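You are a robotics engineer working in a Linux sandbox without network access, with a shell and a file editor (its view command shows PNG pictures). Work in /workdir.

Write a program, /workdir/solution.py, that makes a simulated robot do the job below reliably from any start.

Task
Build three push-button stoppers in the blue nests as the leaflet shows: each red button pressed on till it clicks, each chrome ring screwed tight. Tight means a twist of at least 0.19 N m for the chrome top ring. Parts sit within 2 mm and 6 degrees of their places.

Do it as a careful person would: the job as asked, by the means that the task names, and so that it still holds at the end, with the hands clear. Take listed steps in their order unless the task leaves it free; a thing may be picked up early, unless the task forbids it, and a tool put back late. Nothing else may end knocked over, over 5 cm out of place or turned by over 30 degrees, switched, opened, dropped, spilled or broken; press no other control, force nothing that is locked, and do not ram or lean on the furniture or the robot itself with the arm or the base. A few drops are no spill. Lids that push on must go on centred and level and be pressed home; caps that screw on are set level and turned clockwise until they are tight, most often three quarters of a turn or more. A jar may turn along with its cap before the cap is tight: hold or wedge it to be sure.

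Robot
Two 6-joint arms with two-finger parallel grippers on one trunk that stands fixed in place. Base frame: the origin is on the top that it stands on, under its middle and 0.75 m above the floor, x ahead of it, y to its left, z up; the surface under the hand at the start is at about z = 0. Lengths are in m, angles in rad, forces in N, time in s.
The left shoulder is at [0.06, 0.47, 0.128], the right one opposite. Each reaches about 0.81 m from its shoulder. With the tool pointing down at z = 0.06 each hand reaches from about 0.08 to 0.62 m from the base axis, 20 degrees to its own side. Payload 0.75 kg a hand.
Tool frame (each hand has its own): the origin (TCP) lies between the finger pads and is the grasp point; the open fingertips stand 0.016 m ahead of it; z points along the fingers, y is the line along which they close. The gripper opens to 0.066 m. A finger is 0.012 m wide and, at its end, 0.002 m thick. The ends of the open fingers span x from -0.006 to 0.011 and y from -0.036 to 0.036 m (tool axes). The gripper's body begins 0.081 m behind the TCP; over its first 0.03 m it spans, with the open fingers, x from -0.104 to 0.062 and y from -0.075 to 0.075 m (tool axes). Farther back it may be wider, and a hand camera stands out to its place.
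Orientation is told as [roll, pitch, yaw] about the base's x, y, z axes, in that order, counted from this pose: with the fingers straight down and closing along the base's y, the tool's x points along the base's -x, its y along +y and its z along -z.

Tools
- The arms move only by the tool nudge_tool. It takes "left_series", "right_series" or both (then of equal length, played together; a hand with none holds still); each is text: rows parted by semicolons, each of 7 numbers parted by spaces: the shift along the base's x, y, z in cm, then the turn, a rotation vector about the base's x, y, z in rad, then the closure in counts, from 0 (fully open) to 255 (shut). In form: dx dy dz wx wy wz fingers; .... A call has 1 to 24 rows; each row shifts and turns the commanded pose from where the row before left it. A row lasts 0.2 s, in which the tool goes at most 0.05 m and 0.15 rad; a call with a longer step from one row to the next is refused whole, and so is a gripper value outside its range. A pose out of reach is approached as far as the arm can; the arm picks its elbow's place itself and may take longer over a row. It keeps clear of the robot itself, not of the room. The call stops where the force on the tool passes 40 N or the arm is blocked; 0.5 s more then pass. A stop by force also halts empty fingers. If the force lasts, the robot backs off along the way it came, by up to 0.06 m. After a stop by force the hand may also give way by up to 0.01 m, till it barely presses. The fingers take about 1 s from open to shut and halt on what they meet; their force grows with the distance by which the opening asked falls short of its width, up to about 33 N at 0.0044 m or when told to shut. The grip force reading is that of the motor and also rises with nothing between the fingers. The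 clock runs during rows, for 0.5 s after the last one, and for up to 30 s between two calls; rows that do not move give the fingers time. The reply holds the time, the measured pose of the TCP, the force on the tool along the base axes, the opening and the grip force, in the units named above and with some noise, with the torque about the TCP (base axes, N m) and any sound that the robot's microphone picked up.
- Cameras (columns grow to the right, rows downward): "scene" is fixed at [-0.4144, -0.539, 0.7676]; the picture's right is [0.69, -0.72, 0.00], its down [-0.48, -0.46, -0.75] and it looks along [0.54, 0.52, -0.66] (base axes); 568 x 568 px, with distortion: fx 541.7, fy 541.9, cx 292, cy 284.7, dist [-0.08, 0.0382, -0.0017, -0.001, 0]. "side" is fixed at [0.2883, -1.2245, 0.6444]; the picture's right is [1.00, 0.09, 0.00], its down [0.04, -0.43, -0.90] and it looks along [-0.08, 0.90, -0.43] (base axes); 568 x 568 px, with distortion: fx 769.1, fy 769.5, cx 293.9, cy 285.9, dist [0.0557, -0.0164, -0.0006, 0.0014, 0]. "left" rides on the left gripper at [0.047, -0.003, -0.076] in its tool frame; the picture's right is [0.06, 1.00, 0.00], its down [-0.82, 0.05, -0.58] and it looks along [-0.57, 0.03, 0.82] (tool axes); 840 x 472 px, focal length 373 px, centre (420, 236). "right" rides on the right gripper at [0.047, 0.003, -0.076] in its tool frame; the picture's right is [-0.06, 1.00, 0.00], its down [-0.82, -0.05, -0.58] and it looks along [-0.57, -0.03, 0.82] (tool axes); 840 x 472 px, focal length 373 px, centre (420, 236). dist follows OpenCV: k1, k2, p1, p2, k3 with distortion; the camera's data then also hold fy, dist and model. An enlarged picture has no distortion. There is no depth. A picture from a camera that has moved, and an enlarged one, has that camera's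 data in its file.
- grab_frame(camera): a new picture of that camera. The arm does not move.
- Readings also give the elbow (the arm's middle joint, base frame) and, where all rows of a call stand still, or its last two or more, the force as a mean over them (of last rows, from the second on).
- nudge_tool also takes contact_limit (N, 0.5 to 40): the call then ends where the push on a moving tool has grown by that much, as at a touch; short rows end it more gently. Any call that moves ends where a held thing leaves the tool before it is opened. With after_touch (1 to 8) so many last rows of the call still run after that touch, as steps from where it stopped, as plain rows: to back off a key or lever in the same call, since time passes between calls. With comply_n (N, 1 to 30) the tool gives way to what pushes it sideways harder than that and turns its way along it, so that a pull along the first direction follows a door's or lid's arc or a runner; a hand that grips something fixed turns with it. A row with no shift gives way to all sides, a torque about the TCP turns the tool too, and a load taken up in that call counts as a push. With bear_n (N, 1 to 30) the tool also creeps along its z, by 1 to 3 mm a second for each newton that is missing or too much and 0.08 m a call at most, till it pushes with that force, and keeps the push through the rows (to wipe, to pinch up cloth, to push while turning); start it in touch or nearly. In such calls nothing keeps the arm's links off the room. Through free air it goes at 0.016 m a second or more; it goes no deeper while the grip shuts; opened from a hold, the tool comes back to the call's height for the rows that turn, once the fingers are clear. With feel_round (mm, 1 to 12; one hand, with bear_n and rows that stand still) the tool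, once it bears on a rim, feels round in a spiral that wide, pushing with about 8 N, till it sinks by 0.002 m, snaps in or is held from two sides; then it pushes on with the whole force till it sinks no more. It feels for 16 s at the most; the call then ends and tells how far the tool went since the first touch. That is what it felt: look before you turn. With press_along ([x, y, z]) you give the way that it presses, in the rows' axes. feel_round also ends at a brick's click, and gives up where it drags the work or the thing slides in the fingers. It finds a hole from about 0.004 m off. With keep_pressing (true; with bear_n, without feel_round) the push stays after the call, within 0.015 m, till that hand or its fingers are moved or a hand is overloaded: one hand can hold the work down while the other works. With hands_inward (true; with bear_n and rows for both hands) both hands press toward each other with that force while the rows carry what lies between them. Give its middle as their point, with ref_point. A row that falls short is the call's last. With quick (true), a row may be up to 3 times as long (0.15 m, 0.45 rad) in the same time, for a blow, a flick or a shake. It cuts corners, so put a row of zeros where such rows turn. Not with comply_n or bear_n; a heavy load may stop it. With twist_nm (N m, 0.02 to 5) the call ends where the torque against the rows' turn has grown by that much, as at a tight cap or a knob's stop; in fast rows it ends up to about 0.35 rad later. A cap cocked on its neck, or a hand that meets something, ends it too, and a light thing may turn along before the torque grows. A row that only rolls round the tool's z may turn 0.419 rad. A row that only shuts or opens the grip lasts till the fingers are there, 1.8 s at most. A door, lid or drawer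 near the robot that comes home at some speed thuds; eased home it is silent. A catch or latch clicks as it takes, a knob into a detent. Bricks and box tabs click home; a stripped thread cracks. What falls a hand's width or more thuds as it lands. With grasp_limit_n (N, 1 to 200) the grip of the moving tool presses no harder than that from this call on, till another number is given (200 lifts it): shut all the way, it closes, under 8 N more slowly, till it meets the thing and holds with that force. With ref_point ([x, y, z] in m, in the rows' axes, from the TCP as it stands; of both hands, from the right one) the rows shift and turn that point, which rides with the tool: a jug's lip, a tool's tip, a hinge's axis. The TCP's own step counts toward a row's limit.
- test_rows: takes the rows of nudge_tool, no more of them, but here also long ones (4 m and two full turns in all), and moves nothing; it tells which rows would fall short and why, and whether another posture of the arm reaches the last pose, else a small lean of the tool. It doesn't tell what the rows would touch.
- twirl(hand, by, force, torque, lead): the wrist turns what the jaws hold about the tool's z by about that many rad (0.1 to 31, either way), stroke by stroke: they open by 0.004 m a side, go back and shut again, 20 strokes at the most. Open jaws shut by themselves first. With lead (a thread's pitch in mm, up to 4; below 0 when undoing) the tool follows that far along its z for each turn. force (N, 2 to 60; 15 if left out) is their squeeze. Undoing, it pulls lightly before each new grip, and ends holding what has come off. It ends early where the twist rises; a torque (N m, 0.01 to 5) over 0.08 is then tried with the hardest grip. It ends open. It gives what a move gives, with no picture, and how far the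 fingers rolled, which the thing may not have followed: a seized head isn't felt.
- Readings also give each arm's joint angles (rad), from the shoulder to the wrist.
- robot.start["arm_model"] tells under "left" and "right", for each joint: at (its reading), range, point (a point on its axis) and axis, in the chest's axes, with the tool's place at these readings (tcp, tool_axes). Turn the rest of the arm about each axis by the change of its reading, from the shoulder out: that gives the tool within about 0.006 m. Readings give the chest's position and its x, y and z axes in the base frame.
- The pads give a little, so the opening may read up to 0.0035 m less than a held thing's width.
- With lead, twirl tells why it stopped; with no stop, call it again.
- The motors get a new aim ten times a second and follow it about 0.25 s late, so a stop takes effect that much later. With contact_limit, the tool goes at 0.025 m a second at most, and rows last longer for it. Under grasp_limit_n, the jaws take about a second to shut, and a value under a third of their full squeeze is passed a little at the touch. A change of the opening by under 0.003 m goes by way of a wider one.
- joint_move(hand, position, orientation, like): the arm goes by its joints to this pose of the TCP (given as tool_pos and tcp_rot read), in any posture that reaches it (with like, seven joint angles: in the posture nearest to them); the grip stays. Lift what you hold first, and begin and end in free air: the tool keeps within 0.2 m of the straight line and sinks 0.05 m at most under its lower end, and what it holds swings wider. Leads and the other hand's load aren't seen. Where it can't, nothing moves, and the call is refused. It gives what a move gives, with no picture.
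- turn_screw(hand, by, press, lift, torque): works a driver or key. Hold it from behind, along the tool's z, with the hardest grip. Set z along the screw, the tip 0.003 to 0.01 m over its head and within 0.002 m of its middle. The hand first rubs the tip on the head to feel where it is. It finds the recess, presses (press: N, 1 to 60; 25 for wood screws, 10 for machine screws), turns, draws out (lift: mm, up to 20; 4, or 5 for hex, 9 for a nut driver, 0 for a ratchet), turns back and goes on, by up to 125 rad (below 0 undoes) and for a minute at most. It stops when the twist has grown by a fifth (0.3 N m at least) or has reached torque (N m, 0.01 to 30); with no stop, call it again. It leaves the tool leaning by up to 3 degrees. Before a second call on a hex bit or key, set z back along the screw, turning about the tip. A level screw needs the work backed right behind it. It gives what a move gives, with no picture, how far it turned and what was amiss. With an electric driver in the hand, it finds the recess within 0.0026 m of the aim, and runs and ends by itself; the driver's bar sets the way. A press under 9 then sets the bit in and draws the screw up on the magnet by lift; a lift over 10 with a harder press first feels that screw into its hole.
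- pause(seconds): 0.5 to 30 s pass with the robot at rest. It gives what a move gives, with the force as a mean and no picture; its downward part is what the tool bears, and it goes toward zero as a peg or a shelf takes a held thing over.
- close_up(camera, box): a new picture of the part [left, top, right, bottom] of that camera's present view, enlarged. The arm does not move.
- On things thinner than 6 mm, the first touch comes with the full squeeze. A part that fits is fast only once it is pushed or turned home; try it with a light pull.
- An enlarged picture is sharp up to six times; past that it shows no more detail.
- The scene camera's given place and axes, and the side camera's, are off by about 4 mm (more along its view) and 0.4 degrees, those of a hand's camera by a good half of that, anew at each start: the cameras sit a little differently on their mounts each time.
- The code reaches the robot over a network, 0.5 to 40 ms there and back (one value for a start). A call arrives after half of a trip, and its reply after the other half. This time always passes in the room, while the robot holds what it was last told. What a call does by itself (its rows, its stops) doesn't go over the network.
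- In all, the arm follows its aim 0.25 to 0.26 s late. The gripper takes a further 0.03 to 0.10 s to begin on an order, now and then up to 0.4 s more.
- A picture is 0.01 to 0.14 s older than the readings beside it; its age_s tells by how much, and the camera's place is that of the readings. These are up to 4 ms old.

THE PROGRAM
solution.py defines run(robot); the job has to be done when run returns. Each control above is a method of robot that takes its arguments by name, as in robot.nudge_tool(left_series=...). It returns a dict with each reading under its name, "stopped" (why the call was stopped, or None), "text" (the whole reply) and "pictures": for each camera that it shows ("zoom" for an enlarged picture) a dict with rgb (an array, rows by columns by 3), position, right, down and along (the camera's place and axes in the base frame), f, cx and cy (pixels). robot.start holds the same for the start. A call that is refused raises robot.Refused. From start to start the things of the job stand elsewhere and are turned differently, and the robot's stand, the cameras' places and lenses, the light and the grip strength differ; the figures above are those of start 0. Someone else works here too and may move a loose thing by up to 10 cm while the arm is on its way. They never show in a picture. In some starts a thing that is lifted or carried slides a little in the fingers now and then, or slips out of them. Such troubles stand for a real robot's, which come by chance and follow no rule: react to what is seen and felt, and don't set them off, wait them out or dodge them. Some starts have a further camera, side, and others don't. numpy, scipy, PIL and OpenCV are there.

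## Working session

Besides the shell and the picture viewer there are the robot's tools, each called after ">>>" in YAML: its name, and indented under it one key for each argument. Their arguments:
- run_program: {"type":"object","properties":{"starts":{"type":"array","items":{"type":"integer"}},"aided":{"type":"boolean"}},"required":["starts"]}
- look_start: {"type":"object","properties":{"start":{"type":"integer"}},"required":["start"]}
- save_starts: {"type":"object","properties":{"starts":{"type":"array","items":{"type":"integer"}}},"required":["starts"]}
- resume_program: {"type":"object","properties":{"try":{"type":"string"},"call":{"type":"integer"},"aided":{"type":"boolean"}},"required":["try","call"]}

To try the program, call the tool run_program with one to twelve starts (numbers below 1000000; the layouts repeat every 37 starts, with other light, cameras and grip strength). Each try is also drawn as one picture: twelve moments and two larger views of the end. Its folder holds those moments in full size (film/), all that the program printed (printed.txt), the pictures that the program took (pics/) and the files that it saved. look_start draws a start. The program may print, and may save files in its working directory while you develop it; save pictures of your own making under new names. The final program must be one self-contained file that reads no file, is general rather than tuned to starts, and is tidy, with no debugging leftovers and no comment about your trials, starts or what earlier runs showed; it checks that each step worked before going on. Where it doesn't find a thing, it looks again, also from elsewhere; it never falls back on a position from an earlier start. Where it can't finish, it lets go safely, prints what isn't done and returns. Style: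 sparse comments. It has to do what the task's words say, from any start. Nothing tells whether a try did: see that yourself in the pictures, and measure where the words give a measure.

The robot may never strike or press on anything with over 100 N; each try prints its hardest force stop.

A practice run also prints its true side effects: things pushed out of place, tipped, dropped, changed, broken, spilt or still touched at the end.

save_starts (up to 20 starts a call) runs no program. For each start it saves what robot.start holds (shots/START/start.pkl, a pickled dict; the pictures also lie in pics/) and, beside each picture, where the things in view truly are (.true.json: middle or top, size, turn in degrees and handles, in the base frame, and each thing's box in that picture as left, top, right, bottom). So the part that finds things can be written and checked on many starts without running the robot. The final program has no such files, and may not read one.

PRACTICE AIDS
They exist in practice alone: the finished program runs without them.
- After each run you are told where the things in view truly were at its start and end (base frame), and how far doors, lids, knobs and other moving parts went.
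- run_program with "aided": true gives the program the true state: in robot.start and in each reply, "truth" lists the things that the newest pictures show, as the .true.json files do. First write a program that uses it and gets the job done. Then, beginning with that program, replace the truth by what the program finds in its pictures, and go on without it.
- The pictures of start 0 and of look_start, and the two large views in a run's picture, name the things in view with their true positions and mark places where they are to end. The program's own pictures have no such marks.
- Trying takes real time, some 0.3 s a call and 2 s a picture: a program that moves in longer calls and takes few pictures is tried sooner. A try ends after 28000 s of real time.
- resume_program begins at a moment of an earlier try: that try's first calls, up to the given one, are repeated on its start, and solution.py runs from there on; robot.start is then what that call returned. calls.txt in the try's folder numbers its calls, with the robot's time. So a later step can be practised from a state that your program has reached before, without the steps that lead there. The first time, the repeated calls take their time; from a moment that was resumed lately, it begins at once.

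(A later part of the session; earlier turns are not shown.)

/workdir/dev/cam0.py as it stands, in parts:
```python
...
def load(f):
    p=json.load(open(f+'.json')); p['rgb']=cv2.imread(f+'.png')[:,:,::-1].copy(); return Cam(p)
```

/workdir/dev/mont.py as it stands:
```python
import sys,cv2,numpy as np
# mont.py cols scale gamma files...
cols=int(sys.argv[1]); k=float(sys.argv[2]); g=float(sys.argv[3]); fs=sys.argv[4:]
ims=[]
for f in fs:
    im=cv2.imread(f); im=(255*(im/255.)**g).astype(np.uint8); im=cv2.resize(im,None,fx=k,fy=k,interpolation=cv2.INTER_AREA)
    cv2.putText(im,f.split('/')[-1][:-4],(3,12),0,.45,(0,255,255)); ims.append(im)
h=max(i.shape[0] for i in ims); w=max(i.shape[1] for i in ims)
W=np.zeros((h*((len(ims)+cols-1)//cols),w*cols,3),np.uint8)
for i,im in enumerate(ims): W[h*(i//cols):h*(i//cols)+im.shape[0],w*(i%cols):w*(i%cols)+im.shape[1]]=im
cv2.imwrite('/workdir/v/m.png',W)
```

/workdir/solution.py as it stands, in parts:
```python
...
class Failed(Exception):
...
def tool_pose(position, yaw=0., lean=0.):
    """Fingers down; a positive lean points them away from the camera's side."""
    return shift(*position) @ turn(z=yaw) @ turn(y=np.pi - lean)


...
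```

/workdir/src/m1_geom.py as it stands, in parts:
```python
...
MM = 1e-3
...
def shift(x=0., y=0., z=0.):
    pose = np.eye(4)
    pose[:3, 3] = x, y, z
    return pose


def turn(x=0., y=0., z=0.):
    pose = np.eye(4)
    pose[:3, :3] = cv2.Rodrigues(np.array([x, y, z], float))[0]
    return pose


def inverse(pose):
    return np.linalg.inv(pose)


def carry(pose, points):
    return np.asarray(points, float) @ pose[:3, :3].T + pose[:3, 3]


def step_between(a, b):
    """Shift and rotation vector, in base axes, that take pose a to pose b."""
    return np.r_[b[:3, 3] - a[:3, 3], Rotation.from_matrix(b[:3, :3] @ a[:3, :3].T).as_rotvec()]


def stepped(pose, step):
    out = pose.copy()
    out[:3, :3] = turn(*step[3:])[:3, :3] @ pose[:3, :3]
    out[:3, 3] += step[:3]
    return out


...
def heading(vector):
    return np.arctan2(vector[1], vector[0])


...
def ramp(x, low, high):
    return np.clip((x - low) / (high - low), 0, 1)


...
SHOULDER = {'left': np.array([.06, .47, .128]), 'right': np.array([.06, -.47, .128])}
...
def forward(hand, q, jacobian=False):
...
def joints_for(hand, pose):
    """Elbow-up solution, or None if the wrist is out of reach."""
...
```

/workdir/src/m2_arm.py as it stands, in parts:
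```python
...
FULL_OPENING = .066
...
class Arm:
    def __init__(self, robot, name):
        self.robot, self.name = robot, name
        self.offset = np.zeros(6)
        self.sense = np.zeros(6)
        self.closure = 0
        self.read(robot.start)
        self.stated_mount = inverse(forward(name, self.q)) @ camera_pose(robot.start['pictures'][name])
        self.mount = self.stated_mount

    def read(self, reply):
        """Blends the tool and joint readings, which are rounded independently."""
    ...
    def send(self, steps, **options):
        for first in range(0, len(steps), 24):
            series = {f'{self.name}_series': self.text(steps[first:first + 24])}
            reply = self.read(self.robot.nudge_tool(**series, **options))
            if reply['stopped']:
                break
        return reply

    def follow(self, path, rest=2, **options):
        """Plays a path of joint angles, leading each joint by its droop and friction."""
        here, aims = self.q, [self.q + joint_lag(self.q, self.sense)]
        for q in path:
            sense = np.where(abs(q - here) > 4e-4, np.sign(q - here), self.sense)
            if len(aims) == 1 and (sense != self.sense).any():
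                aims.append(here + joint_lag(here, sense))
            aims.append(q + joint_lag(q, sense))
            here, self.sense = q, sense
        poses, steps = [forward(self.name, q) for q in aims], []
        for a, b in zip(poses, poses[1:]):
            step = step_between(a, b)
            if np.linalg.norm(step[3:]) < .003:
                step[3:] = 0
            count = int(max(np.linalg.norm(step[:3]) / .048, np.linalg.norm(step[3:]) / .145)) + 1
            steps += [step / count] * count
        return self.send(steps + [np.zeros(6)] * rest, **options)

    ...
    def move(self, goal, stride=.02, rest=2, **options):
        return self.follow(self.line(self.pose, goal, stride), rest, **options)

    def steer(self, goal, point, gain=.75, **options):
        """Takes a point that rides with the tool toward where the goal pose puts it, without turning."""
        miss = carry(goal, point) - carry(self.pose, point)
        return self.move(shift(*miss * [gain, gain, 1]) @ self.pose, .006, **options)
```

```bash
cd /workdir
python3 - <<'E'
s=open('src/m2_arm.py').read()
s=s.replace("def follow(self, path, rest=2, **options):","def follow(self, path, rest=2, play=4e-4, **options):").replace("abs(q - here) > 4e-4","abs(q - here) > play")
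s=s.replace("""        return self.move(shift(*miss * [gain, gain, 1]) @ self.pose, .006, **options)
""","""        play = np.array([1, 6, 5, 2, 5, 1]) * 1e-3
        return self.move(shift(*miss * [gain, gain, 1]) @ self.pose, .006, play=play, **options)

    def open(self, width=FULL_OPENING):
        self.closure = int(np.clip(255 * (1 - width / FULL_OPENING), 0, 255))
        return self.send([np.zeros(6)])

    def look(self):
        picture = self.robot.grab_frame(camera=self.name)['pictures'][self.name]
        q = joints_for(self.name, camera_pose(picture) @ inverse(self.stated_mount))
        return View(self, picture, self.q if q is None else q, self.width)
""")
s=s.replace("""        self.stated_mount = inverse(forward(name, self.q)) @ camera_pose(robot.start['pictures'][name])
        self.mount = self.stated_mount
""","""        picture = robot.start['pictures'][name]
        self.mount = self.stated_mount = inverse(forward(name, self.q)) @ camera_pose(picture)
        grey = np.median(np.r_[picture['rgb'][260:300, 20:120], picture['rgb'][262:290, 720:820]], axis=(0, 1)) + 1
        self.white_balance = grey.mean() / grey
""")
open('src/m2_arm.py','w').write(s)
E
cat > src/m3_view.py <<'E'


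# ---------------------------------------------------------------- pictures

FINGERTIP = .016


def camera_pose(picture):
    u, _, v = np.linalg.svd(np.array([picture['right'], picture['down'], picture['along']], float).T)
    pose = shift(*picture['position'])
    pose[:3, :3] = u @ v
    return pose


def sample(image, uv):
    uv = np.clip(uv - .5, -9, 9999).astype(np.float32)
    return cv2.remap(image, uv[..., 0], uv[..., 1], cv2.INTER_LINEAR)


class View:
    """A hand camera's picture; its pose follows the arm's present calibration."""

    def __init__(self, arm, picture, q, opening):
        self.arm, self.q, self.opening = arm, q, opening
        self.focal, self.centre = picture['f'], np.array([picture['cx'], picture['cy']])
        self.image = cv2.GaussianBlur((picture['rgb'] * arm.white_balance).astype(np.float32), (0, 0), .6)
        self.colours = colour_maps(self.image)
        self.update()
        self.clear = np.ones(self.image.shape[:2], np.float32)
        for side in (-1, 1):
            self.blank(self.clear, carry(self.tool, finger_corners(side, opening)), 3)

    def update(self):
        self.tool = forward(self.arm.name, self.q + self.arm.offset)
        self.pose = self.tool @ self.arm.mount
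        self.eye = self.pose[:3, 3]

    def pixels(self, local):
        return local[..., :2] / np.maximum(local[..., 2:], .004) * self.focal + self.centre

    def project(self, points):
        return self.pixels((points - self.eye) @ self.pose[:3, :3])

    def blank(self, mask, points, margin=1):
        polygon = cv2.convexHull(self.project(points).astype(np.int32))
        cv2.fillConvexPoly(mask, polygon, 0)
        cv2.polylines(mask, [polygon], True, 0, 2 * margin)


def colour_maps(image):
    r, g, b = np.log(cv2.GaussianBlur(image, (0, 0), .7) + 8).transpose(2, 0, 1)
    maps = {'blue': ramp(b - r, .45, .8) * ramp(b - g, .1, .3),
            'mat': ramp(g - r, .14, .32) * ramp(g - b, -.06, .04),
            'red': ramp(r - g, .5, .9) * ramp(b - g, -.5, -.3),
            'orange': ramp(r - b, .7, 1.1) * ramp(g - b, .3, .5) * ramp(r - g, .25, .45)}
    maps['grey'] = np.clip(1 - sum(maps.values()), 0, 1)
    maps['black'] = maps['grey'] * ramp(-g, -np.log(75), -np.log(55))
    maps['steel'] = maps['grey'] - maps['black']
    return maps


def finger_corners(side, opening):
    corners = np.array([[6, 0, 16], [-6, 0, 16], [6, 2, 16], [-20, 0, -46], [20, 0, -46], [20, 28, -46],
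                        [-20, 28, -46]]) * MM
    return (corners + [0, opening / 2, 0]) * [1, side, 1]


# ---------------------------------------------------------------- fitting outlines to pictures

ROUND = np.linspace(0, 2 * np.pi, 48, endpoint=False)


def lathe(*profile, x=0, y=0):
    """Points of a round, convex piece from (radius, height) pairs in mm."""
    return np.vstack([np.c_[x + r * np.cos(ROUND), y + r * np.sin(ROUND), np.full(len(ROUND), z)]
                      for r, z in profile]) * MM


def block(xs, ys, zs):
    return np.array([[x, y, z] for x in xs for y in ys for z in zs]) * MM


def silhouette(view, pose, piece, spacing=3):
    """Evenly spaced points of a convex piece's outline, with outward normals in the picture."""
    uv = view.project(carry(pose, piece))
    order = cv2.convexHull(uv.astype(np.float32), returnPoints=False).ravel()
    order = np.r_[order, order[0]]
    sides = np.diff(uv[order], axis=0)
    lengths = np.linalg.norm(sides, axis=1) + 1e-9
    ends = np.cumsum(lengths)
    count = int(np.clip(ends[-1] / spacing, 16, 160))
    along = (np.arange(count) + .5) * ends[-1] / count
    k = np.searchsorted(ends, along)
    back = ((ends[k] - along) / lengths[k])[:, None]
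    return piece[order[k]] * back + piece[order[k + 1]] * (1 - back), sides[k, ::-1] * [1, -1] / lengths[k, None]


def covered(view, pose, points, piece):
    """How many pixels deep the points lie inside a piece's outline."""
    polygon = cv2.convexHull(view.project(carry(pose, piece)).astype(np.float32))
    return np.array([cv2.pointPolygonTest(polygon, (u, v), True) for u, v in view.project(carry(pose, points)).tolist()])


def find_edges(view, uv, normals, inner, outer, reach):
    """Offsets along the normals to the strongest edge between the two colours."""
    offsets = np.arange(-reach - 4, reach + 4.1, .5)
    line = uv[:, None] + normals[:, None] * offsets[:, None]
    colour, inner, outer = (sample(image, line) for image in (view.image, inner, outer))
    count, rows = len(offsets) - 16, np.arange(len(uv))
    contrast = np.linalg.norm(colour[:, 9:-7] - colour[:, 7:-9], axis=2)
    gate = (inner[:, 2:2 + count] + inner[:, 4:4 + count]) * (outer[:, 12:12 + count] + outer[:, 14:14 + count]) / 4
    k = np.clip((np.sqrt(contrast) * gate).argmax(1), 1, count - 2)
    for _ in range(2):
        k = np.clip(k + np.argmax([contrast[rows, k + d] for d in (-1, 0, 1)], axis=0) - 1, 1, count - 2)
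    before, peak, after = (contrast[rows, k + d] for d in (-1, 0, 1))
    fraction = np.clip(.5 * (before - after) / np.minimum(before - 2 * peak + after, -1e-6), -1, 1)
    return offsets[8 + k] + .5 * fraction, (gate[rows, k] > .4) & (peak > 2.5)


@dataclass
class Fit:
    pose: np.ndarray
    edges: int
    support: float
    information: np.ndarray


def fit_outline(view, outline, guess, spread, reaches, start=None, clear=None):
    """Moves a model until its outline lies on the picture's edges.

    The outline yields (points, normals, inner colour, outer colour). The spread is the doubt in the guess: six
    deviations along the base axes, or a matrix whose columns are the ways it may be wrong."""
    spread = np.asarray(spread, float)
    prior = np.linalg.inv(np.diag(spread ** 2) if spread.ndim == 1 else spread @ spread.T)
    pose, clear = guess if start is None else start, view.clear if clear is None else clear
    for reach in reaches:
        found, expected = [np.zeros((0, 7))], 0
        for points, normals, inner, outer in outline(view, pose):
            if len(points):
                uv = view.project(carry(pose, points))
                offset, good = find_edges(view, uv, normals, inner, outer, reach)
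                visible = sample(clear, uv[None])[0] > .9
                found.append(np.c_[points, normals, uv + normals * offset[:, None]][good & visible])
                expected += visible.sum()
        points, normals, edges = np.hsplit(np.vstack(found), [3, 5])
        for _ in range(4):
            world = carry(pose, points)
            local = (world - view.eye) @ view.pose[:3, :3]
            miss = ((edges - view.pixels(local)) * normals).sum(1)
            slope = np.c_[normals, -(normals * local[:, :2]).sum(1) / local[:, 2]] * view.focal / local[:, 2:]
            slope = slope @ view.pose[:3, :3].T
            jacobian = np.c_[slope, np.cross(world - pose[:3, 3], slope)]
            weighted = jacobian.T / (1 + (miss / max(.2 * reach, .5)) ** 2) / max(.3 * reach, 1) ** 2
            information = weighted @ jacobian
            pose = stepped(pose, np.linalg.solve(information + prior, weighted @ miss - prior @ step_between(guess, pose)))
    close = int((abs(miss) < 1.2).sum())
    return Fit(pose, close, close / max(expected, 1), information)
E
cat > src/m4_jig.py <<'E'


# ---------------------------------------------------------------- the jig, and calibration on it

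NEST_PITCH = 85
NEST_TOP = .032


def jig_outline(view, pose):
    blue, mat, steel = (view.colours[name] for name in ('blue', 'mat', 'steel'))
    for y in (-NEST_PITCH, 0, NEST_PITCH):
        yield *silhouette(view, pose, lathe((26, 8), (26, 31), (25, 32), y=y)), blue, steel + mat
        floor, mouth = lathe((17, 8), y=y), lathe((17, 30), y=y)
        for near, far in ((floor, mouth), (mouth, floor)):
            points, normals = silhouette(view, pose, near)
            shown = covered(view, pose, points, far) > 2
            yield points[shown], -normals[shown], blue, view.colours['grey']
    points, normals = silhouette(view, pose, block((-58, 42), (-135, 135), (0, 7.5)), 6)
    top = points[:, 2] > .007
    yield points[top], normals[top], steel, mat


def fingertip_outline(view, pose):
    for side in (-1, 1):
        corners = (np.array([[6, 0, 16], [-6, 0, 16], [-11.5, 0, -8.3]]) * MM + [0, view.opening / 2, 0]) * [1, side, 1]
        for a, b in zip(corners, corners[1:]):
            along = np.diff(view.project(carry(pose, [a, b])), axis=0)[0]
            normal = along[::-1] * [-side, side] / np.linalg.norm(along)
            points = np.linspace(a, b, 16)[1:-1]
            yield points, np.tile(normal, (len(points), 1)), view.colours['black'], 1 - view.colours['black']


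def find_jig(view):
    """Best place for three blue rings in a row."""
    cell, height = .003, NEST_TOP - .006
    xs, ys = np.meshgrid(np.arange(0, .6, cell), np.arange(-.4, .4, cell), indexing='ij')
    top = sample(view.colours['blue'], view.project(np.dstack([xs, ys, np.full_like(xs, height)])))
    u, v = np.mgrid[-45:46, -45:46] * cell
    best = 0, None
    for yaw in np.radians(np.arange(-60, 61, 4)):
        for pitch in np.array([.9, 1, 1.1]) * NEST_PITCH * MM:
            radius = np.min([np.hypot(u + k * pitch * np.sin(yaw), v - k * pitch * np.cos(yaw)) for k in (-1, 0, 1)], 0)
            rings = (radius < .029) & (radius > .012)
            score = cv2.filter2D(top, -1, (rings - 1. * ((radius > .036) & (radius < .046))) / rings.sum())
            if score.max() > best[0]:
                best = score.max(), shift(xs.flat[score.argmax()], ys.flat[score.argmax()]) @ turn(z=yaw)
    return best[1] if best[0] > .35 else None


def align_jig(view, guess):
    """Swings the expected jig about the camera until its nests cover the blue in the picture."""
    template = np.zeros_like(view.clear)
    for y in (-NEST_PITCH, 0, NEST_PITCH):
        nest = np.ones_like(template)
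        view.blank(nest, carry(guess, lathe((26, 8), (26, 32), y=y)))
        template += 1 - nest
    template = (template - cv2.blur(template, (41, 41))) * view.clear
    score = cv2.matchTemplate(cv2.copyMakeBorder(view.colours['blue'], 50, 50, 50, 50, 0), template, cv2.TM_CCORR)
    down, right = np.array(np.unravel_index(score.argmax(), score.shape)) - 50
    return view.pose @ turn(-down / view.focal, right / view.focal) @ inverse(view.pose) @ guess


class Calibration:
    """Joint offsets and camera mounts of both arms, and the jig's place, from views of the jig."""
    ARM_SPREAD = np.array([12, 12, 12, 50, 50, 50, 3, 3, 3, 6, 6, 6, 3, 3, 2]) * 1e-3
    LOOSENESS = np.diag(np.array([.4, .4, .4, 1.5, 1.5, 1.5]) ** 2) * 1e-6

    def __init__(self, arms, jig):
        self.arms, self.jig = arms, jig
        self.values = np.r_[np.zeros(15 * len(arms)), jig[:2, 3], heading(jig[:, 0])]
        self.spread = np.r_[np.tile(self.ARM_SPREAD, len(arms)), .2, .2, .3]
        self.expected = self.values.copy()
        self.sightings, self.fingertips = [], []

    def add(self, view):
        first = not any(arm is view.arm for arm, *_ in self.sightings)
        guess = align_jig(view, self.jig)
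        fit = fit_outline(view, jig_outline, guess, [.03] * 3 + [.12] * 3, (20, 14, 8, 5, 3, 2, 2) if first else (10, 6, 4, 3, 2, 2))
        if fit.edges < 90 or fit.support < .45:
            return False
        axes = np.kron(np.eye(2), fit.pose[:3, :3])
        doubt = np.linalg.inv(axes.T @ fit.information @ axes + np.eye(6) * 100) * 4 + self.LOOSENESS
        self.sightings.append((view.arm, view.q, inverse(view.pose) @ fit.pose, np.linalg.inv(np.linalg.cholesky(doubt))))
        self.solve()
        view.update()
        return True

    def residuals(self, values):
        x, y, yaw = values[-3:]
        jig, out = shift(x, y) @ turn(z=yaw), []
        own = dict(zip(self.arms, values[:-3].reshape(-1, 15)))
        for arm, q, seen, weight in self.sightings:
            camera = shift(*own[arm][12:]) @ forward(arm.name, q + own[arm][:6]) @ stepped(arm.stated_mount, own[arm][6:12])
            out.append(weight @ step_between(np.eye(4), inverse(jig) @ camera @ seen))
        return np.concatenate(out + [(values - self.expected) / self.spread])

    def solve(self):
        self.values = least_squares(self.residuals, self.values, x_scale=self.spread, loss='soft_l1', f_scale=2).x
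        x, y, yaw = self.values[-3:]
        self.jig = shift(x, y) @ turn(z=yaw)
        for arm, own in zip(self.arms, self.values[:-3].reshape(-1, 15)):
            arm.offset, arm.mount = own[:6], stepped(arm.stated_mount, own[6:12])
E
cat > dev/off.py <<'E'
# offline helpers: load modules and stored pictures
import sys,pickle,glob,json,os
import numpy as np, cv2
np.set_printoptions(precision=1,suppress=True,linewidth=200)
for f in sorted(glob.glob('/workdir/src/m[0-9]*.py')): exec(compile(open(f).read(),f,'exec'))
def pic(f):
    p=json.load(open(f[:-4]+'.json')); p['rgb']=cv2.imread(f)[:,:,::-1].copy(); return p
class Fake:
    def __init__(s,run):
        s.log=pickle.load(open(run+'/log.pkl','rb')); s.start=dict(s.log[0][2]); s.run=run
        s.start['pictures']={h:pic(f'{run}/pics/000_{h}.png') for h in SHOULDER}
    def frames(s):
        fs=[f for f in sorted(glob.glob(s.run+'/pics/*.png')) if '/000_' not in f]
        ii=[i for i,l in enumerate(s.log) if l[0]=='grab_frame']
        return list(zip(fs,ii))
def mkview(arm,f,w=.066):
    p=pic(f); return View(arm,p,joints_for(arm.name,camera_pose(p)@inverse(arm.stated_mount)),w)
def draw(view,items,crop=None,k=1,g=.7):
    im=(255*(np.clip(view.image,0,255)/255)**g).astype(np.uint8)[:,:,::-1].copy()
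    im=cv2.resize(im,None,fx=k,fy=k,interpolation=cv2.INTER_CUBIC)
    for outline,pose,col in items:
        for P,n,a,b in outline(view,pose):
            for u in view.project(carry(pose,P))*k:
                if 0<=u[0]<im.shape[1] and 0<=u[1]<im.shape[0]: im[int(u[1]),int(u[0])]=col
    if crop is not None:
        l,t,r,b=[int(c*k) for c in crop]; im=cv2.copyMakeBorder(im,900,900,900,900,0)[t+900:b+900,l+900:r+900]
    return im
def sheet(ims,cols,f='/workdir/v/m.png'):
    h=max(i.shape[0] for i in ims); w=max(i.shape[1] for i in ims)
    W=np.zeros((h*((len(ims)+cols-1)//cols),w*cols,3),np.uint8)
    for i,im in enumerate(ims): W[h*(i//cols):h*(i//cols)+im.shape[0],w*(i%cols):w*(i%cols)+im.shape[1]]=im
    cv2.imwrite(f,W)
E
cat > dev/c1.py <<'E'
from off import *
import time
for run in ('005_start0','005_start1','005_start4'):
    F=Fake('/workdir/runs/'+run); A={h:Arm(F,h) for h in SHOULDER}; C=None; t=time.time(); ims=[]; n=0
    for f,i in F.frames():
        h=F.log[i][1]['camera']; v=mkview(A[h],f)
        if C is None:
            J=find_jig(v); print(f[-13:],None if J is None else (J[:2,3]*1000,np.degrees(heading(J[:,0]))))
            if J is None: continue
            C=Calibration(list(A.values()),J)
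        ok=C.add(v); n+=ok
        if len(ims)<2: ims.append(draw(v,[(jig_outline,C.jig,(0,255,255)),(fingertip_outline,v.tool,(0,0,255))])); ims[-1][v.clear==0]//=2
    print(run,n,time.time()-t,C.values[-3:]*1000); print(C.values[:-3].reshape(2,15)*1000); r=C.residuals(C.values)[:-33].reshape(-1,6); print(r.std(0))
sheet(ims,1)
E
cd dev && python3 c1.py
```

```text
/006_left.png (array([228., -28.]), np.float64(0.0))
005_start0 30 45.89722776412964 [227.7 -29.6   2.9]
[[  2.3  -0.6  -3.9   1.2   5.8   6.1   0.4  -1.7   1.9   2.5   1.1   0.4   0.8  -1.   -2. ]
 [ 10.4   2.3   7.7 -25.1 -37.  -32.7  -3.4   0.3   1.4  -0.7   2.9  -0.5  -0.8   1.   -0.8]]
[0.4 0.5 0.3 0.4 0.5 0.3]
/006_left.png (array([282., -49.]), np.float64(4.0))
005_start1 36 61.022515296936035 [269.3 -29.7   7.9]
[[ 14.3  -3.7  -0.1 -21.6  58.3  58.    3.2  -0.    0.9   2.    1.5   0.7   1.4   0.5  -2.3]
 [  8.9   2.6  -0.4  -7.1   7.3  60.9  -0.2   1.1   0.6  -0.3   1.    0.5  -1.4  -0.5  -0.7]]
[0.4 0.4 0.3 0.3 0.5 0.2]
/006_left.png (array([312.,  74.]), np.float64(0.0))
005_start4 34 54.48229622840881 [327.2  70.3  -0.3]
[[-15.1   6.6  -0.4  50.9 -18.3 -29.   -4.6   0.5   5.9   3.4   0.3  -0.5  -0.2  -2.1  -0.1]
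 [ 11.    6.8  -8.8 -39.5   4.6  -5.1  -1.5   1.3  -2.3   1.7  -1.4  -0.3   0.2   2.1  -0.6]]
[0.3 0.4 0.4 0.4 0.4 0.3]
```

View /workdir/v/m.png

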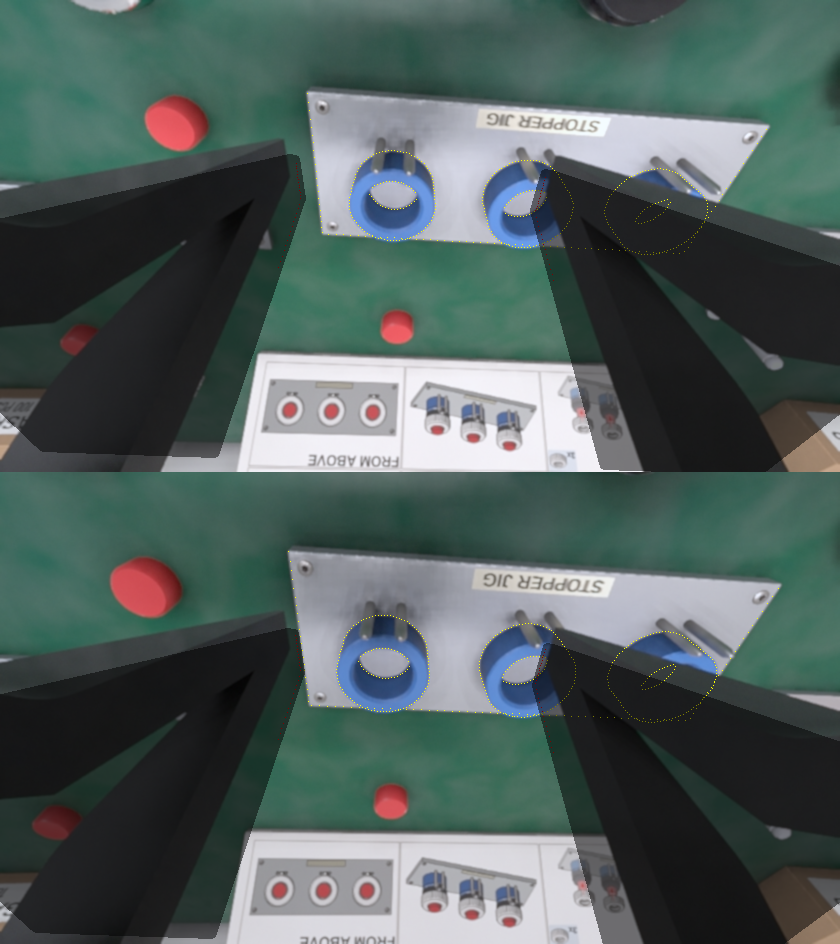

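```bash
cd /workdir && python3 - <<'E'
import json,glob
for i in range(20):
    seen={}
    for f in glob.glob(f'shots/{i}/pics/*.true.json'):
        t=json.load(open(f)); t=t if isinstance(t,list) else t.get('things',t)
        for o in t:
            if 'gasket' in o['name']: seen[tuple(o['centre'])]=1
    print(i,sorted(seen)[1][:2] if len(seen)==3 else sorted(seen),end='; ')
E
```

```text
0 (0.265, 0.25); 1 (0.315, 0.25); 2 (0.365, 0.3); 3 (0.315, 0.35); 4 (0.365, 0.35); 5 (0.365, 0.3); 6 (0.315, 0.35); 7 (0.365, 0.3); 8 (0.265, 0.35); 9 (0.365, 0.3); 10 (0.365, 0.3); 11 (0.315, 0.25); 12 (0.365, 0.3); 13 (0.365, 0.3); 14 (0.315, 0.35); 15 (0.265, 0.25); 16 (0.315, 0.35); 17 (0.315, 0.25); 18 (0.365, 0.3); 19 (0.365, 0.3); 
```

```bash
cd /workdir && python3 - <<'E'
s=open('src/m3_view.py').read()
s=s.replace("""        self.update()
        self.clear = np.ones(self.image.shape[:2], np.float32)
        for side in (-1, 1):
            self.blank(self.clear, carry(self.tool, finger_corners(side, opening)), 3)
""","""        self.update()
""").replace("""        self.eye = self.pose[:3, 3]
""","""        self.eye = self.pose[:3, 3]
        self.clear = np.ones(self.image.shape[:2], np.float32)
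        for side in (-1, 1):
            self.blank(self.clear, carry(self.tool, finger_corners(side, self.opening)), 3)
""")
s=s.replace("""[[6, 0, 16], [-6, 0, 16], [6, 2, 16], [-20, 0, -46], [20, 0, -46], [20, 28, -46],
                        [-20, 28, -46]]""","""[[6, 0, 16], [-6, 0, 16], [6, 2, 16], [-23, 0, -60], [26, 0, -60], [26, 32, -60],
                        [-23, 32, -60]]""")
open('src/m3_view.py','w').write(s)
E
cat > dev/c2.py <<'E'
from off import *
ims=[]
for run in ('005_start0','005_start1','005_start4'):
    F=Fake('/workdir/runs/'+run); A={h:Arm(F,h) for h in SHOULDER}; C=None; V=[]
    for k,(f,i) in enumerate(F.frames()):
        h=F.log[i][1]['camera']; v=mkview(A[h],f,F.log[i-1][2][h+'_grip_width'])
        if C is None: C=Calibration(list(A.values()),find_jig(v)); sv=C.solve
        C.solve=sv if k%18<3 or k%18==17 else lambda:0
        C.add(v); V.append(v)
    sv()
    for h in A:
        O=[]
        for v in V:
            if v.arm.name!=h: continue
            v.update(); ft=fit_outline(v,fingertip_outline,v.tool,[.004]*3+[1e-5]*3,(14,8,4,2,2),clear=np.ones_like(v.clear))
            if ft.support>.6: O.append(np.r_[(inverse(v.tool)@ft.pose)[:3,3]*1000,ft.support]); last=v,ft
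        O=np.array(O); print(run,h,len(O),np.median(O,0),O.std(0),'mount',(A[h].mount-A[h].stated_mount)[:3,3]*1000)
        im=draw(last[0],[(fingertip_outline,last[1].pose,(0,0,255))],g=.5); im[last[0].clear==0]//=2
        ims.append(cv2.resize(im[100:],None,fx=.7,fy=.7))
sheet(ims[:4],2)
E
cd dev && python3 c2.py
```

```text
005_start0 left 16 [4.7 1.  0.4 0.8] [0.1 0.  0.1 0.1] mount [ 0.4 -1.7  2. ]
005_start0 right 14 [ 5.2  0.7 -1.4  0.8] [0.1 0.  0.1 0.1] mount [-3.4  0.3  1.5]
005_start1 left 18 [ 5.6 -0.4  0.3  0.8] [0.1 0.  0.  0. ] mount [ 3.2 -0.   0.9]
005_start1 right 18 [ 4.9 -0.4  1.   0.8] [0.  0.  0.  0.1] mount [-0.2  1.1  0.6]
005_start4 left 18 [ 5.2 -0.4  0.1  0.9] [0.1 0.  0.1 0.1] mount [-4.6  0.5  5.8]
005_start4 right 18 [ 5.3 -0.3  0.6  0.8] [0.1 0.  0.  0. ] mount [-1.5  1.3 -2.2]
```

View /workdir/v/m.png

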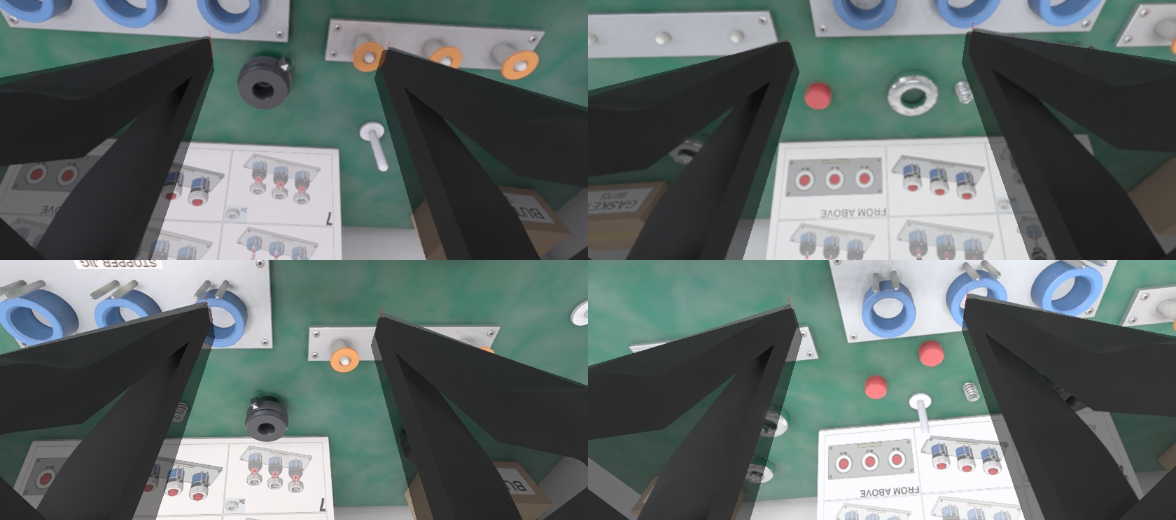

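```bash
cd /workdir/dev && cat >> c2.py <<'E'
v=last[0]; k=7; ims=[]
for side in(-1,1):
    im=(255*(np.clip(v.image*2.5,0,255)/255)**.8).astype(np.uint8)[:,:,::-1].copy(); im=cv2.resize(im,None,fx=k,fy=k,interpolation=cv2.INTER_CUBIC)
    for x in(-6,0,6,11):
        for z in(16,0):
            u=(v.project(carry(v.tool,np.array([x,side*v.opening*500,z])*MM))*k).astype(int); cv2.circle(im,tuple(u),3,(0,0,255),-1); cv2.putText(im,f'{x},{z}',tuple(u+5),0,.45,(0,255,255))
    c=(v.project(carry(v.tool,np.array([0,side*33,10])*MM))*k).astype(int); ims.append(im[c[1]-380:c[1]+380,c[0]-280:c[0]+280])
sheet(ims,2)
E
sed -i "s/for run in ('005_start0','005_start1','005_start4')/for run in ('005_start4',)/" c2.py && python3 c2.py
```

```text
005_start4 left 18 [ 5.2 -0.4  0.1  0.9] [0.1 0.  0.1 0.1] mount [-4.6  0.5  5.8]
005_start4 right 18 [ 5.3 -0.3  0.6  0.8] [0.1 0.  0.  0. ] mount [-1.5  1.3 -2.2]
```

View /workdir/v/m.png

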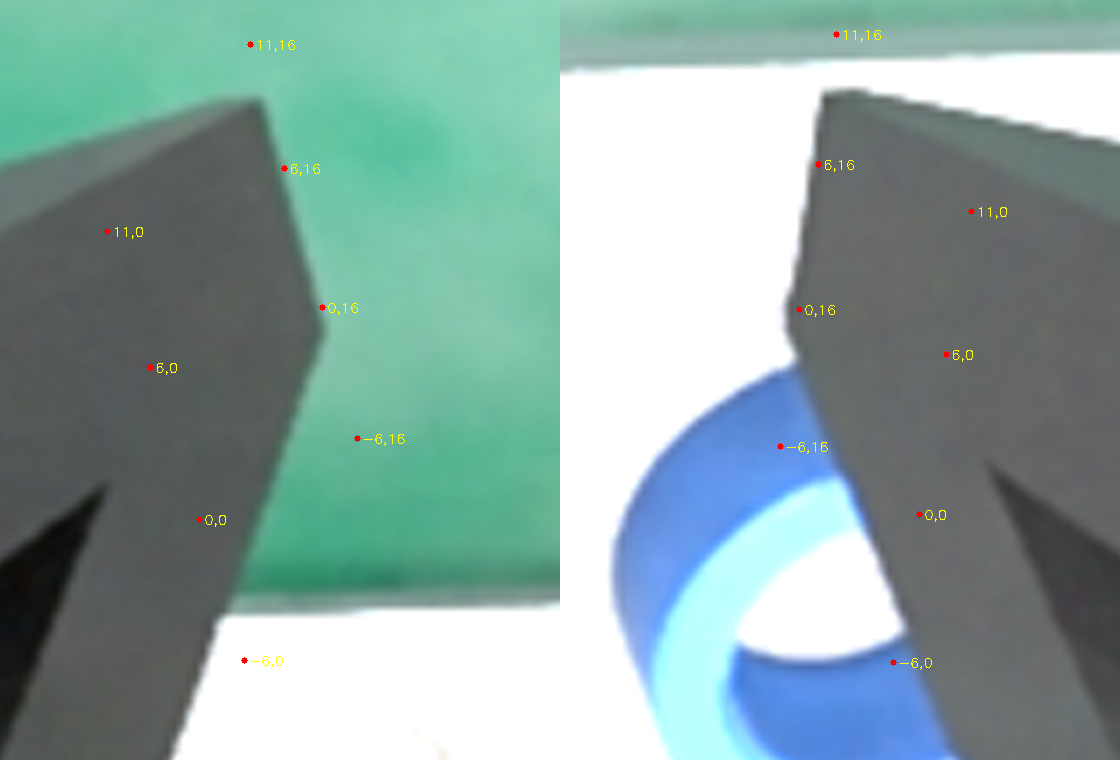

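```bash
cd /workdir && python3 - <<'E'
s=open('src/m3_view.py').read()
s=s.replace("""[[6, 0, 16], [-6, 0, 16], [6, 2, 16], [-23, 0, -60], [26, 0, -60], [26, 32, -60],
                        [-23, 32, -60]]""","""[[8.5, 0, 16], [-1, 0, 16], [8.5, 2, 16], [-18, 0, -60], [31, 0, -60], [31, 32, -60],
                        [-18, 32, -60]]""")
open('src/m3_view.py','w').write(s)
s=open('src/m4_jig.py').read()
s=s.replace("[[6, 0, 16], [-6, 0, 16], [-11.5, 0, -8.3]]","[[8.3, 0, 16], [-1, 0, 16], [-6.5, 0, -8.3]]")
s=s.replace("self.sightings, self.fingertips = [], []","self.sightings, self.fingertips = [], {arm: [] for arm in arms}")
s=s.replace("""        self.solve()
        view.update()
""","""        tips = fit_outline(view, fingertip_outline, view.tool, [.004] * 3 + [1e-5] * 3, (26, 14, 8, 4, 2, 2), clear=np.ones_like(view.clear))
        if tips.support > .65:
            self.fingertips[view.arm].append((inverse(view.pose) @ tips.pose)[:3, 3])
        self.solve()
        view.update()
""")
s=s.replace("""        return np.concatenate(out + [""","""        for arm, seen in self.fingertips.items():
            if seen:
                out.append(carry(stepped(arm.stated_mount, own[arm][6:12]), np.median(seen, axis=0)) / .0004)
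        return np.concatenate(out + [""")
open('src/m4_jig.py','w').write(s)
E
ls runs/006_start2/pics/*.png | wc -l; python3 dev/mont.py 6 .3 .7 $(ls runs/006_start2/pics/*.png | grep -v /000_ | head -24)
```

```text
19
```

View /workdir/v/m.png

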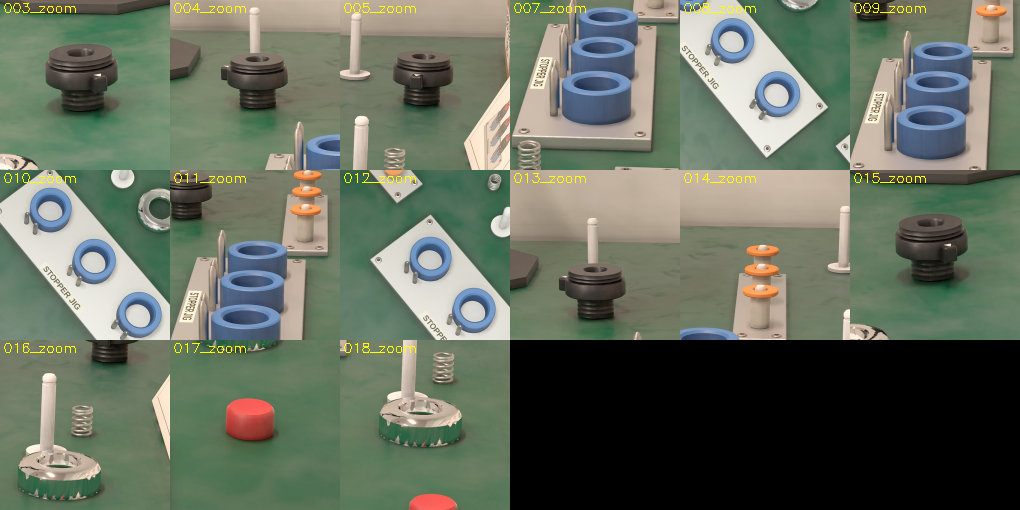

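```bash
cd /workdir && cat > src/m5_parts.py <<'E'


# ---------------------------------------------------------------- parts

@dataclass
class Kind:
    name: str
    radius: float
    height: float
    pieces: list
    colour: str


VALVE = Kind('valve', .015, .062, [lathe((15, 0), (15, 4)), lathe((5, 4), (5, 60), (3, 62))], 'steel')
GASKET = Kind('gasket', .0145, .004, [lathe((14.5, 0), (14.5, 4))], 'orange')
BODY = Kind('body', .027, .042, [lathe((25, 20), (27, 22), (27, 32), (25, 34)), lathe((24.5, 34), (23.5, 42)),
                                lathe((16.2, 0), (16.2, 20))], 'black')
SPRING = Kind('spring', .0083, .022, [lathe((8.25, 0), (8.25, 22))], 'grey')
BUTTON = Kind('button', .014, .016, [lathe((14, 0), (14, 14), (12.25, 16))], 'red')
RING = Kind('ring', .0285, .019, [lathe((28.5, 0), (28.5, 14), (24, 19))], 'grey')
KINDS = VALVE, GASKET, BODY, SPRING, BUTTON, RING
E
cat > src/m6_station.py <<'E'


# ---------------------------------------------------------------- the station

HAND_SPHERES = np.array([[0, 60, -96, 18], [0, -60, -96, 18], [0, 0, -108, 35], [50, 0, -85, 16], [-80, 0, -114, 30],
                         [0, 0, -160, 40], [0, 0, -200, 42]]) * MM
FINGER_SPHERES = np.array([[6, 20, -52, 24], [5, 9, -20, 15], [4, 4, 0, 9], [4, 1, 11, 5]]) * MM
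CRUISE = .125


def from_box(points, low, high):
    return np.linalg.norm(np.maximum(np.maximum(low - points, points - high), 0), axis=-1)


def from_rod(points, a, b):
    a, b = np.array(a), np.array(b)
    along = np.clip((points - a) @ (b - a) / ((b - a) @ (b - a)), 0, 1)
    return np.linalg.norm(points - a - along[:, None] * (b - a), axis=1)


def from_posts(points, posts):
    """Distances to upright cylinders given as (x, y, radius, top)."""
    sideways = np.linalg.norm(points[:, None, :2] - posts[:, :2], axis=2) - posts[:, 2]
    above = points[:, 2:] - posts[:, 3]
    return np.hypot(np.maximum(sideways, 0), np.maximum(above, 0)) + np.minimum(np.maximum(sideways, above), 0)


ROBOT_FEET = np.array([[-.005, 0, .052, .07], [.06, .47, .07, .14], [.06, -.47, .07, .14],
                       [.06, .47, .11, .01], [.06, -.47, .11, .01]])


class Station:
    """Both arms, the fixtures round the jig, and where the loose parts were last seen."""

    def __init__(self, robot):
        self.robot = robot
        self.arms = [Arm(robot, name) for name in SHOULDER]
        self.jig = None
        self.loose = []
        self.cells = np.array([[x, y, .01] for x in np.arange(-.06, .68, .02) for y in np.arange(-.6, .62, .02)])
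        self.unseen = np.ones(len(self.cells), bool)

    def nest(self, index):
        return self.jig @ shift(y=(index - 1) * NEST_PITCH * MM)

    def from_furniture(self, points):
        local = carry(inverse(self.jig), points)
        x, y, z = local.T
        leaflet = np.maximum(from_box(local, [.19, -.22, 0], [1, .22, .265]), .868 * (.19 - x) + .497 * z)
        cartons = from_box(np.c_[x, abs(y), z], [.255, .36, 0], [1, .54, .075])
        return np.min([leaflet, cartons, .37 - x, .6 - y, from_rod(points, [0, 0, .04], [-.25, 0, .7]) - .03], axis=0)

    def posts(self, without=None):
        nests = [[*carry(self.nest(k), [x, 0, 0])[:2], radius, top] for k in range(3)
                 for x, radius, top in ((0, .029, .075), (-.031, .012, .047))]
        parts = [[*part.middle[:2], part.kind.radius, part.top] for part in self.loose if part is not without]
        return np.vstack([ROBOT_FEET, nests, *parts])

    def clearance(self, arm, q, opening, posts):
        """Smallest gap between the hand and anything round it."""
        fingers = [(FINGER_SPHERES + [0, opening / 2, 0, 0]) * [1, side, 1, 1] for side in (-1, 1)]
        spheres = np.vstack([HAND_SPHERES, *fingers])
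        points = carry(forward(arm.name, q + arm.offset), spheres[:, :3])
        elbow = carry(shift(*SHOULDER[arm.name]) @ turn(z=q[0]) @ turn(y=q[1]), [0, 0, .3])
        gaps = np.min([self.from_furniture(points), from_posts(points, posts).min(1),
                       from_rod(points, SHOULDER[arm.name], elbow) - .03], axis=0) - spheres[:, 3]
        return min(gaps.min(), (points[:, 2] - spheres[:, 3])[:len(HAND_SPHERES)].min())

    def allows(self, arm, pose, margin=.015):
        q = arm.solve(pose)
        return q is not None and self.clearance(arm, q, FULL_OPENING, self.posts()) > margin

    def travel(self, arm, goal, rest=2):
        """Goes through free air, drawn in toward the shoulder where the direct way is tight."""
        target = arm.solve(goal)
        if target is None:
            raise Failed(f'the {arm.name} arm cannot reach that far')
        drawn_in = joints_for(arm.name, tool_pose(SHOULDER[arm.name] + [.28, 0, .06]))
        first, last = (np.r_[q[0], drawn_in[1:5], q[5]] for q in (arm.q, target))
        best = -np.inf, None
        for stops in ([target], [last, target], [first, target], [first, last, target]):
            path, here = [], arm.q
            for q in stops:
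                length = np.linalg.norm(forward(arm.name, q)[:3, 3] - forward(arm.name, here)[:3, 3])
                turning = max(abs(q - here).max(), abs(q[0] - q[5] - here[0] + here[5]))
                path += list(np.linspace(here, q, int(max(length / .036, turning / .125)) + 2)[1:])
                here = q
            gaps = [1] if self.jig is None else [self.clearance(arm, q, arm.width, self.posts()) for q in [arm.q] + path]
            score = min(gaps) - min(gaps[0], gaps[-1], .025)
            if score > best[0]:
                best = score, path
            if score > -.002:
                break
        reply = arm.follow(best[1], rest)
        if reply['stopped']:
            raise Failed(f'the {arm.name} arm was stopped on its way: {reply["stopped"]}')

    def park(self, arm):
        home = tool_pose(SHOULDER[arm.name] * [1, .97, 1] + [.22, 0, .1])
        if np.linalg.norm(step_between(arm.pose, home)[:3]) > .03:
            self.travel(arm, home, rest=0)

    def call_in(self, arm):
        for other in self.arms:
            if other is not arm:
                self.park(other)

    def calibrate(self):
        calibration = None
        for arm in self.arms:
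            self.call_in(arm)
            side = np.sign(SHOULDER[arm.name][1])
            for x, y in ((.28, .21), (.24, .14), (.33, .26), (.2, .26), (.33, .14)):
                self.travel(arm, tool_pose([x, side * y, .26], -side * np.pi / 2, .26))
                view = arm.look()
                guess = find_jig(view)
                if guess is not None:
                    trial = calibration or Calibration(self.arms, guess)
                    if trial.add(view, guess):
                        calibration, self.jig = trial, trial.jig
                        break
            else:
                raise Failed('the jig was not found')
            good = 0
            for yaw, lean, gap in ((0, 0, .25), (1.3, .3, .25), (2.7, -.25, .21), (1.5, 0, .2), (0, .6, .3),
                                   (-1.4, 0, .2), (-2.7, -.1, .2), (-.8, .3, .22)):
                for index in (1, 1 + side):
                    point = carry(self.nest(index), [0, 0, NEST_TOP])
                    pose = tool_pose(point, heading(point - SHOULDER[arm.name]) + yaw, lean)
                    pose = pose @ shift(.28 * gap - .047, 0, .076 - .96 * gap)
                    if self.allows(arm, pose):
                        self.travel(arm, pose)
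                        view = arm.look()
                        good += calibration.add(view, align_jig(view, self.jig))
                        self.jig = calibration.jig
                        break
            if good < 4:
                raise Failed(f'the {arm.name} camera could not be calibrated on the jig')

    def in_sight(self, camera):
        """Which table cells a camera shows closely enough, past the open fingers."""
        local = carry(inverse(camera), self.cells)
        u, v = (local[:, :2] / np.maximum(local[:, 2:], .01)).T
        past_fingers = (v < -.27 + .15 * np.maximum(abs(u) - .4, 0)) | (abs(u) < .2 + .3 * (v + .1))
        return (abs(u) < .85) & (v > -.55) & (v < .25) & past_fingers & (np.linalg.norm(local, axis=1) < .47)

    def lookouts(self, arm):
        for bearing in np.radians(np.arange(-110, 41, 25)) * np.sign(SHOULDER[arm.name][1]):
            for radius in (.2, .3, .4, .48):
                point = carry(shift(*SHOULDER[arm.name]) @ turn(z=bearing), [radius, 0, .1])
                for yaw in (-2.8, -1.9, -1, 0, 1, 1.9, 2.8):
                    for lean in (0, .3):
                        pose = tool_pose(point, bearing + yaw, lean)
                        if self.allows(arm, pose, .04):
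                            yield pose

    def survey(self, done):
        """Looks over the table, always where most is still unseen, until the condition holds."""
        wanted = (self.from_furniture(self.cells) > .01) & (from_posts(self.cells, ROBOT_FEET).min(1) > 0)
        wanted &= np.min([np.linalg.norm(self.cells[:, :2] - point[:2], axis=1) for point in SHOULDER.values()], 0) < .66
        options = [(arm, pose, self.in_sight(pose @ arm.mount) & wanted) for arm in self.arms for pose in self.lookouts(arm)]
        active = self.arms[-1]

        def worth(option):
            arm, pose, cells = option
            effort = 4 + abs(arm.solve(pose) - arm.q).max() + 2 * (arm is not active)
            return (cells & self.unseen).sum() / effort

        while not done():
            active, pose, cells = max(options, key=worth)
            if (cells & self.unseen).sum() < 4:
                return False
            self.call_in(active)
            self.travel(active, pose)
            self.observe(active.look())
            self.unseen &= ~cells
        return True

    def observe(self, view):
        pass
E
python3 - <<'E'
s=open('/workdir/src/m4_jig.py').read()
s=s.replace("""    def add(self, view):
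        first = not any(arm is view.arm for arm, *_ in self.sightings)
        guess = align_jig(view, self.jig)
        fit = fit_outline(view, jig_outline, guess, [.03] * 3 + [.12] * 3, (20, 14, 8, 5, 3, 2, 2) if first else (10, 6, 4, 3, 2, 2))
""","""    def add(self, view, guess):
        fit = fit_outline(view, jig_outline, guess, [.03] * 3 + [.12] * 3, (16, 12, 8, 5, 3, 2, 2))
""")
open('/workdir/src/m4_jig.py','w').write(s)
E
cat > src/dev_log.py <<'E'


# ---- dev harness
import pickle, traceback
LOG = []
class Spy:
    def __init__(s, r):
        s.r = r; s.start = r.start; s.Refused = r.Refused; s.rec('start', {}, r.start); s.n = 0; s.truth = r.start.get('truth')
    def rec(s, name, kw, r):
        LOG.append((name, kw, {k: v for k, v in r.items() if k != 'pictures'}))
    def __getattr__(s, name):
        def call(**kw):
            r = getattr(s.r, name)(**kw); s.rec(name, kw, r); s.n += 1; s.truth = r.get('truth', s.truth); return r
        return call
def note(tag, **kw): LOG.append(('note', tag, kw))
_look = Arm.look
def look(self):
    v = _look(self); v.n = self.robot.n; note('view', n=v.n, h=self.name, q=v.q, w=v.opening, offset=self.offset.copy(), mount=self.mount.copy()); return v
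Arm.look = look
_calibrate = Station.calibrate
def calibrate(self):
    _calibrate(self); note('cal', jig=self.jig, arms={a.name: (a.offset, a.mount) for a in self.arms})
Station.calibrate = calibrate
_run = run
def run(robot):
    try: _run(Spy(robot))
    except Exception: print(traceback.format_exc()[-700:])
    finally: pickle.dump(LOG, open('log.pkl', 'wb'))
E
cat > src/t_data.py <<'E'

def run(robot):
    S=Station(robot); T={tuple(o['centre']):o for o in robot.start['truth']}
    S.calibrate(); print('cal',S.jig[:2,3].round(4),robot.n)
    def obs(v):
        for o in robot.truth: T[tuple(o['centre'])]=o
    S.observe=obs
    S.survey(lambda:False); print('survey',robot.n,len(T)); note('surveyed')
    rng=np.random.default_rng(0)
    for arm in S.arms:
        S.call_in(arm)
        for c in sorted(T,key=lambda c:heading(np.array(c)-SHOULDER[arm.name])):
            if (c[1]>0)!=(arm.name=='left'): continue
            az=heading(np.array(c)-SHOULDER[arm.name]); k=0
            for dy in rng.permutation([-1.6,-.8,0,.8,1.6]):
                for lean in (0,.15,.3):
                    P=tool_pose([c[0],c[1],.11],az+dy,lean)
                    if S.allows(arm,P,.005):
                        S.travel(arm,P); arm.look(); note('hover',thing=T[c]); k+=1; break
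                if k==2: break
E
cat > dev/build.sh <<'E'
#!/bin/bash
# build.sh [extra files...] -> solution.py
cd /workdir; cat src/m[0-9]*.py "$@" > solution.py; python3 -c "import ast;ast.parse(open('solution.py').read())"; wc -l solution.py
E
chmod +x dev/build.sh; dev/build.sh src/t_data.py src/dev_log.py
cat > dev/s1.py <<'E'
from off import *
import time
class Rb: start=pickle.load(open('/workdir/shots/0/start.pkl','rb'))
S=Station(Rb); S.jig=shift(.228,-.03); N=[]
for a in S.arms:
    def fol(path,rest,a=a): a.q=path[-1]; N.append(len(path)); return {'stopped':None}
    a.follow=fol; a.look=lambda a=a:print(a.name[0],a.pose[:3,3]*100,N[-1],end=' | ')
t=time.time(); S.survey(lambda:False); print(time.time()-t,sum(N))
E
cd dev; python3 s1.py
```

```text
725 solution.py
r [ 9.5 -7.2 22.8] 7 | r [ 30.6 -29.8  22.8] 15 | r [  7.7 -27.1  22.8] 15 | l [22.4 35.5 22.8] 5 | l [16.  29.7 22.8] 12 | l [16.  29.7 22.8] 8 | l [45.4 40.1 22.8] 9 | r [  7.7 -27.1  22.8] 20 | r [ 30.6 -29.8  22.8] 23 | r [ 21.3 -59.9  22.8] 25 | l [35.5 41.8 22.8] 8 | l [26.  12.4 22.8] 9 | l [30.6 29.8 22.8] 10 | l [16.  29.7 22.8] 26 | r [ 21.3 -59.9  22.8] 9 | r [ 21.  -21.   22.8] 29 | r [ -4.3 -18.8  22.8] 8 | r [ 45.4 -40.1  22.8] 22 | r [ 9.5 -7.2 22.8] 16 | r [ 35.5 -41.8  22.8] 19 | l [16.  29.7 22.8] 15 | l [45.4 40.1 22.8] 16 | 2.1911306381225586 440
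```

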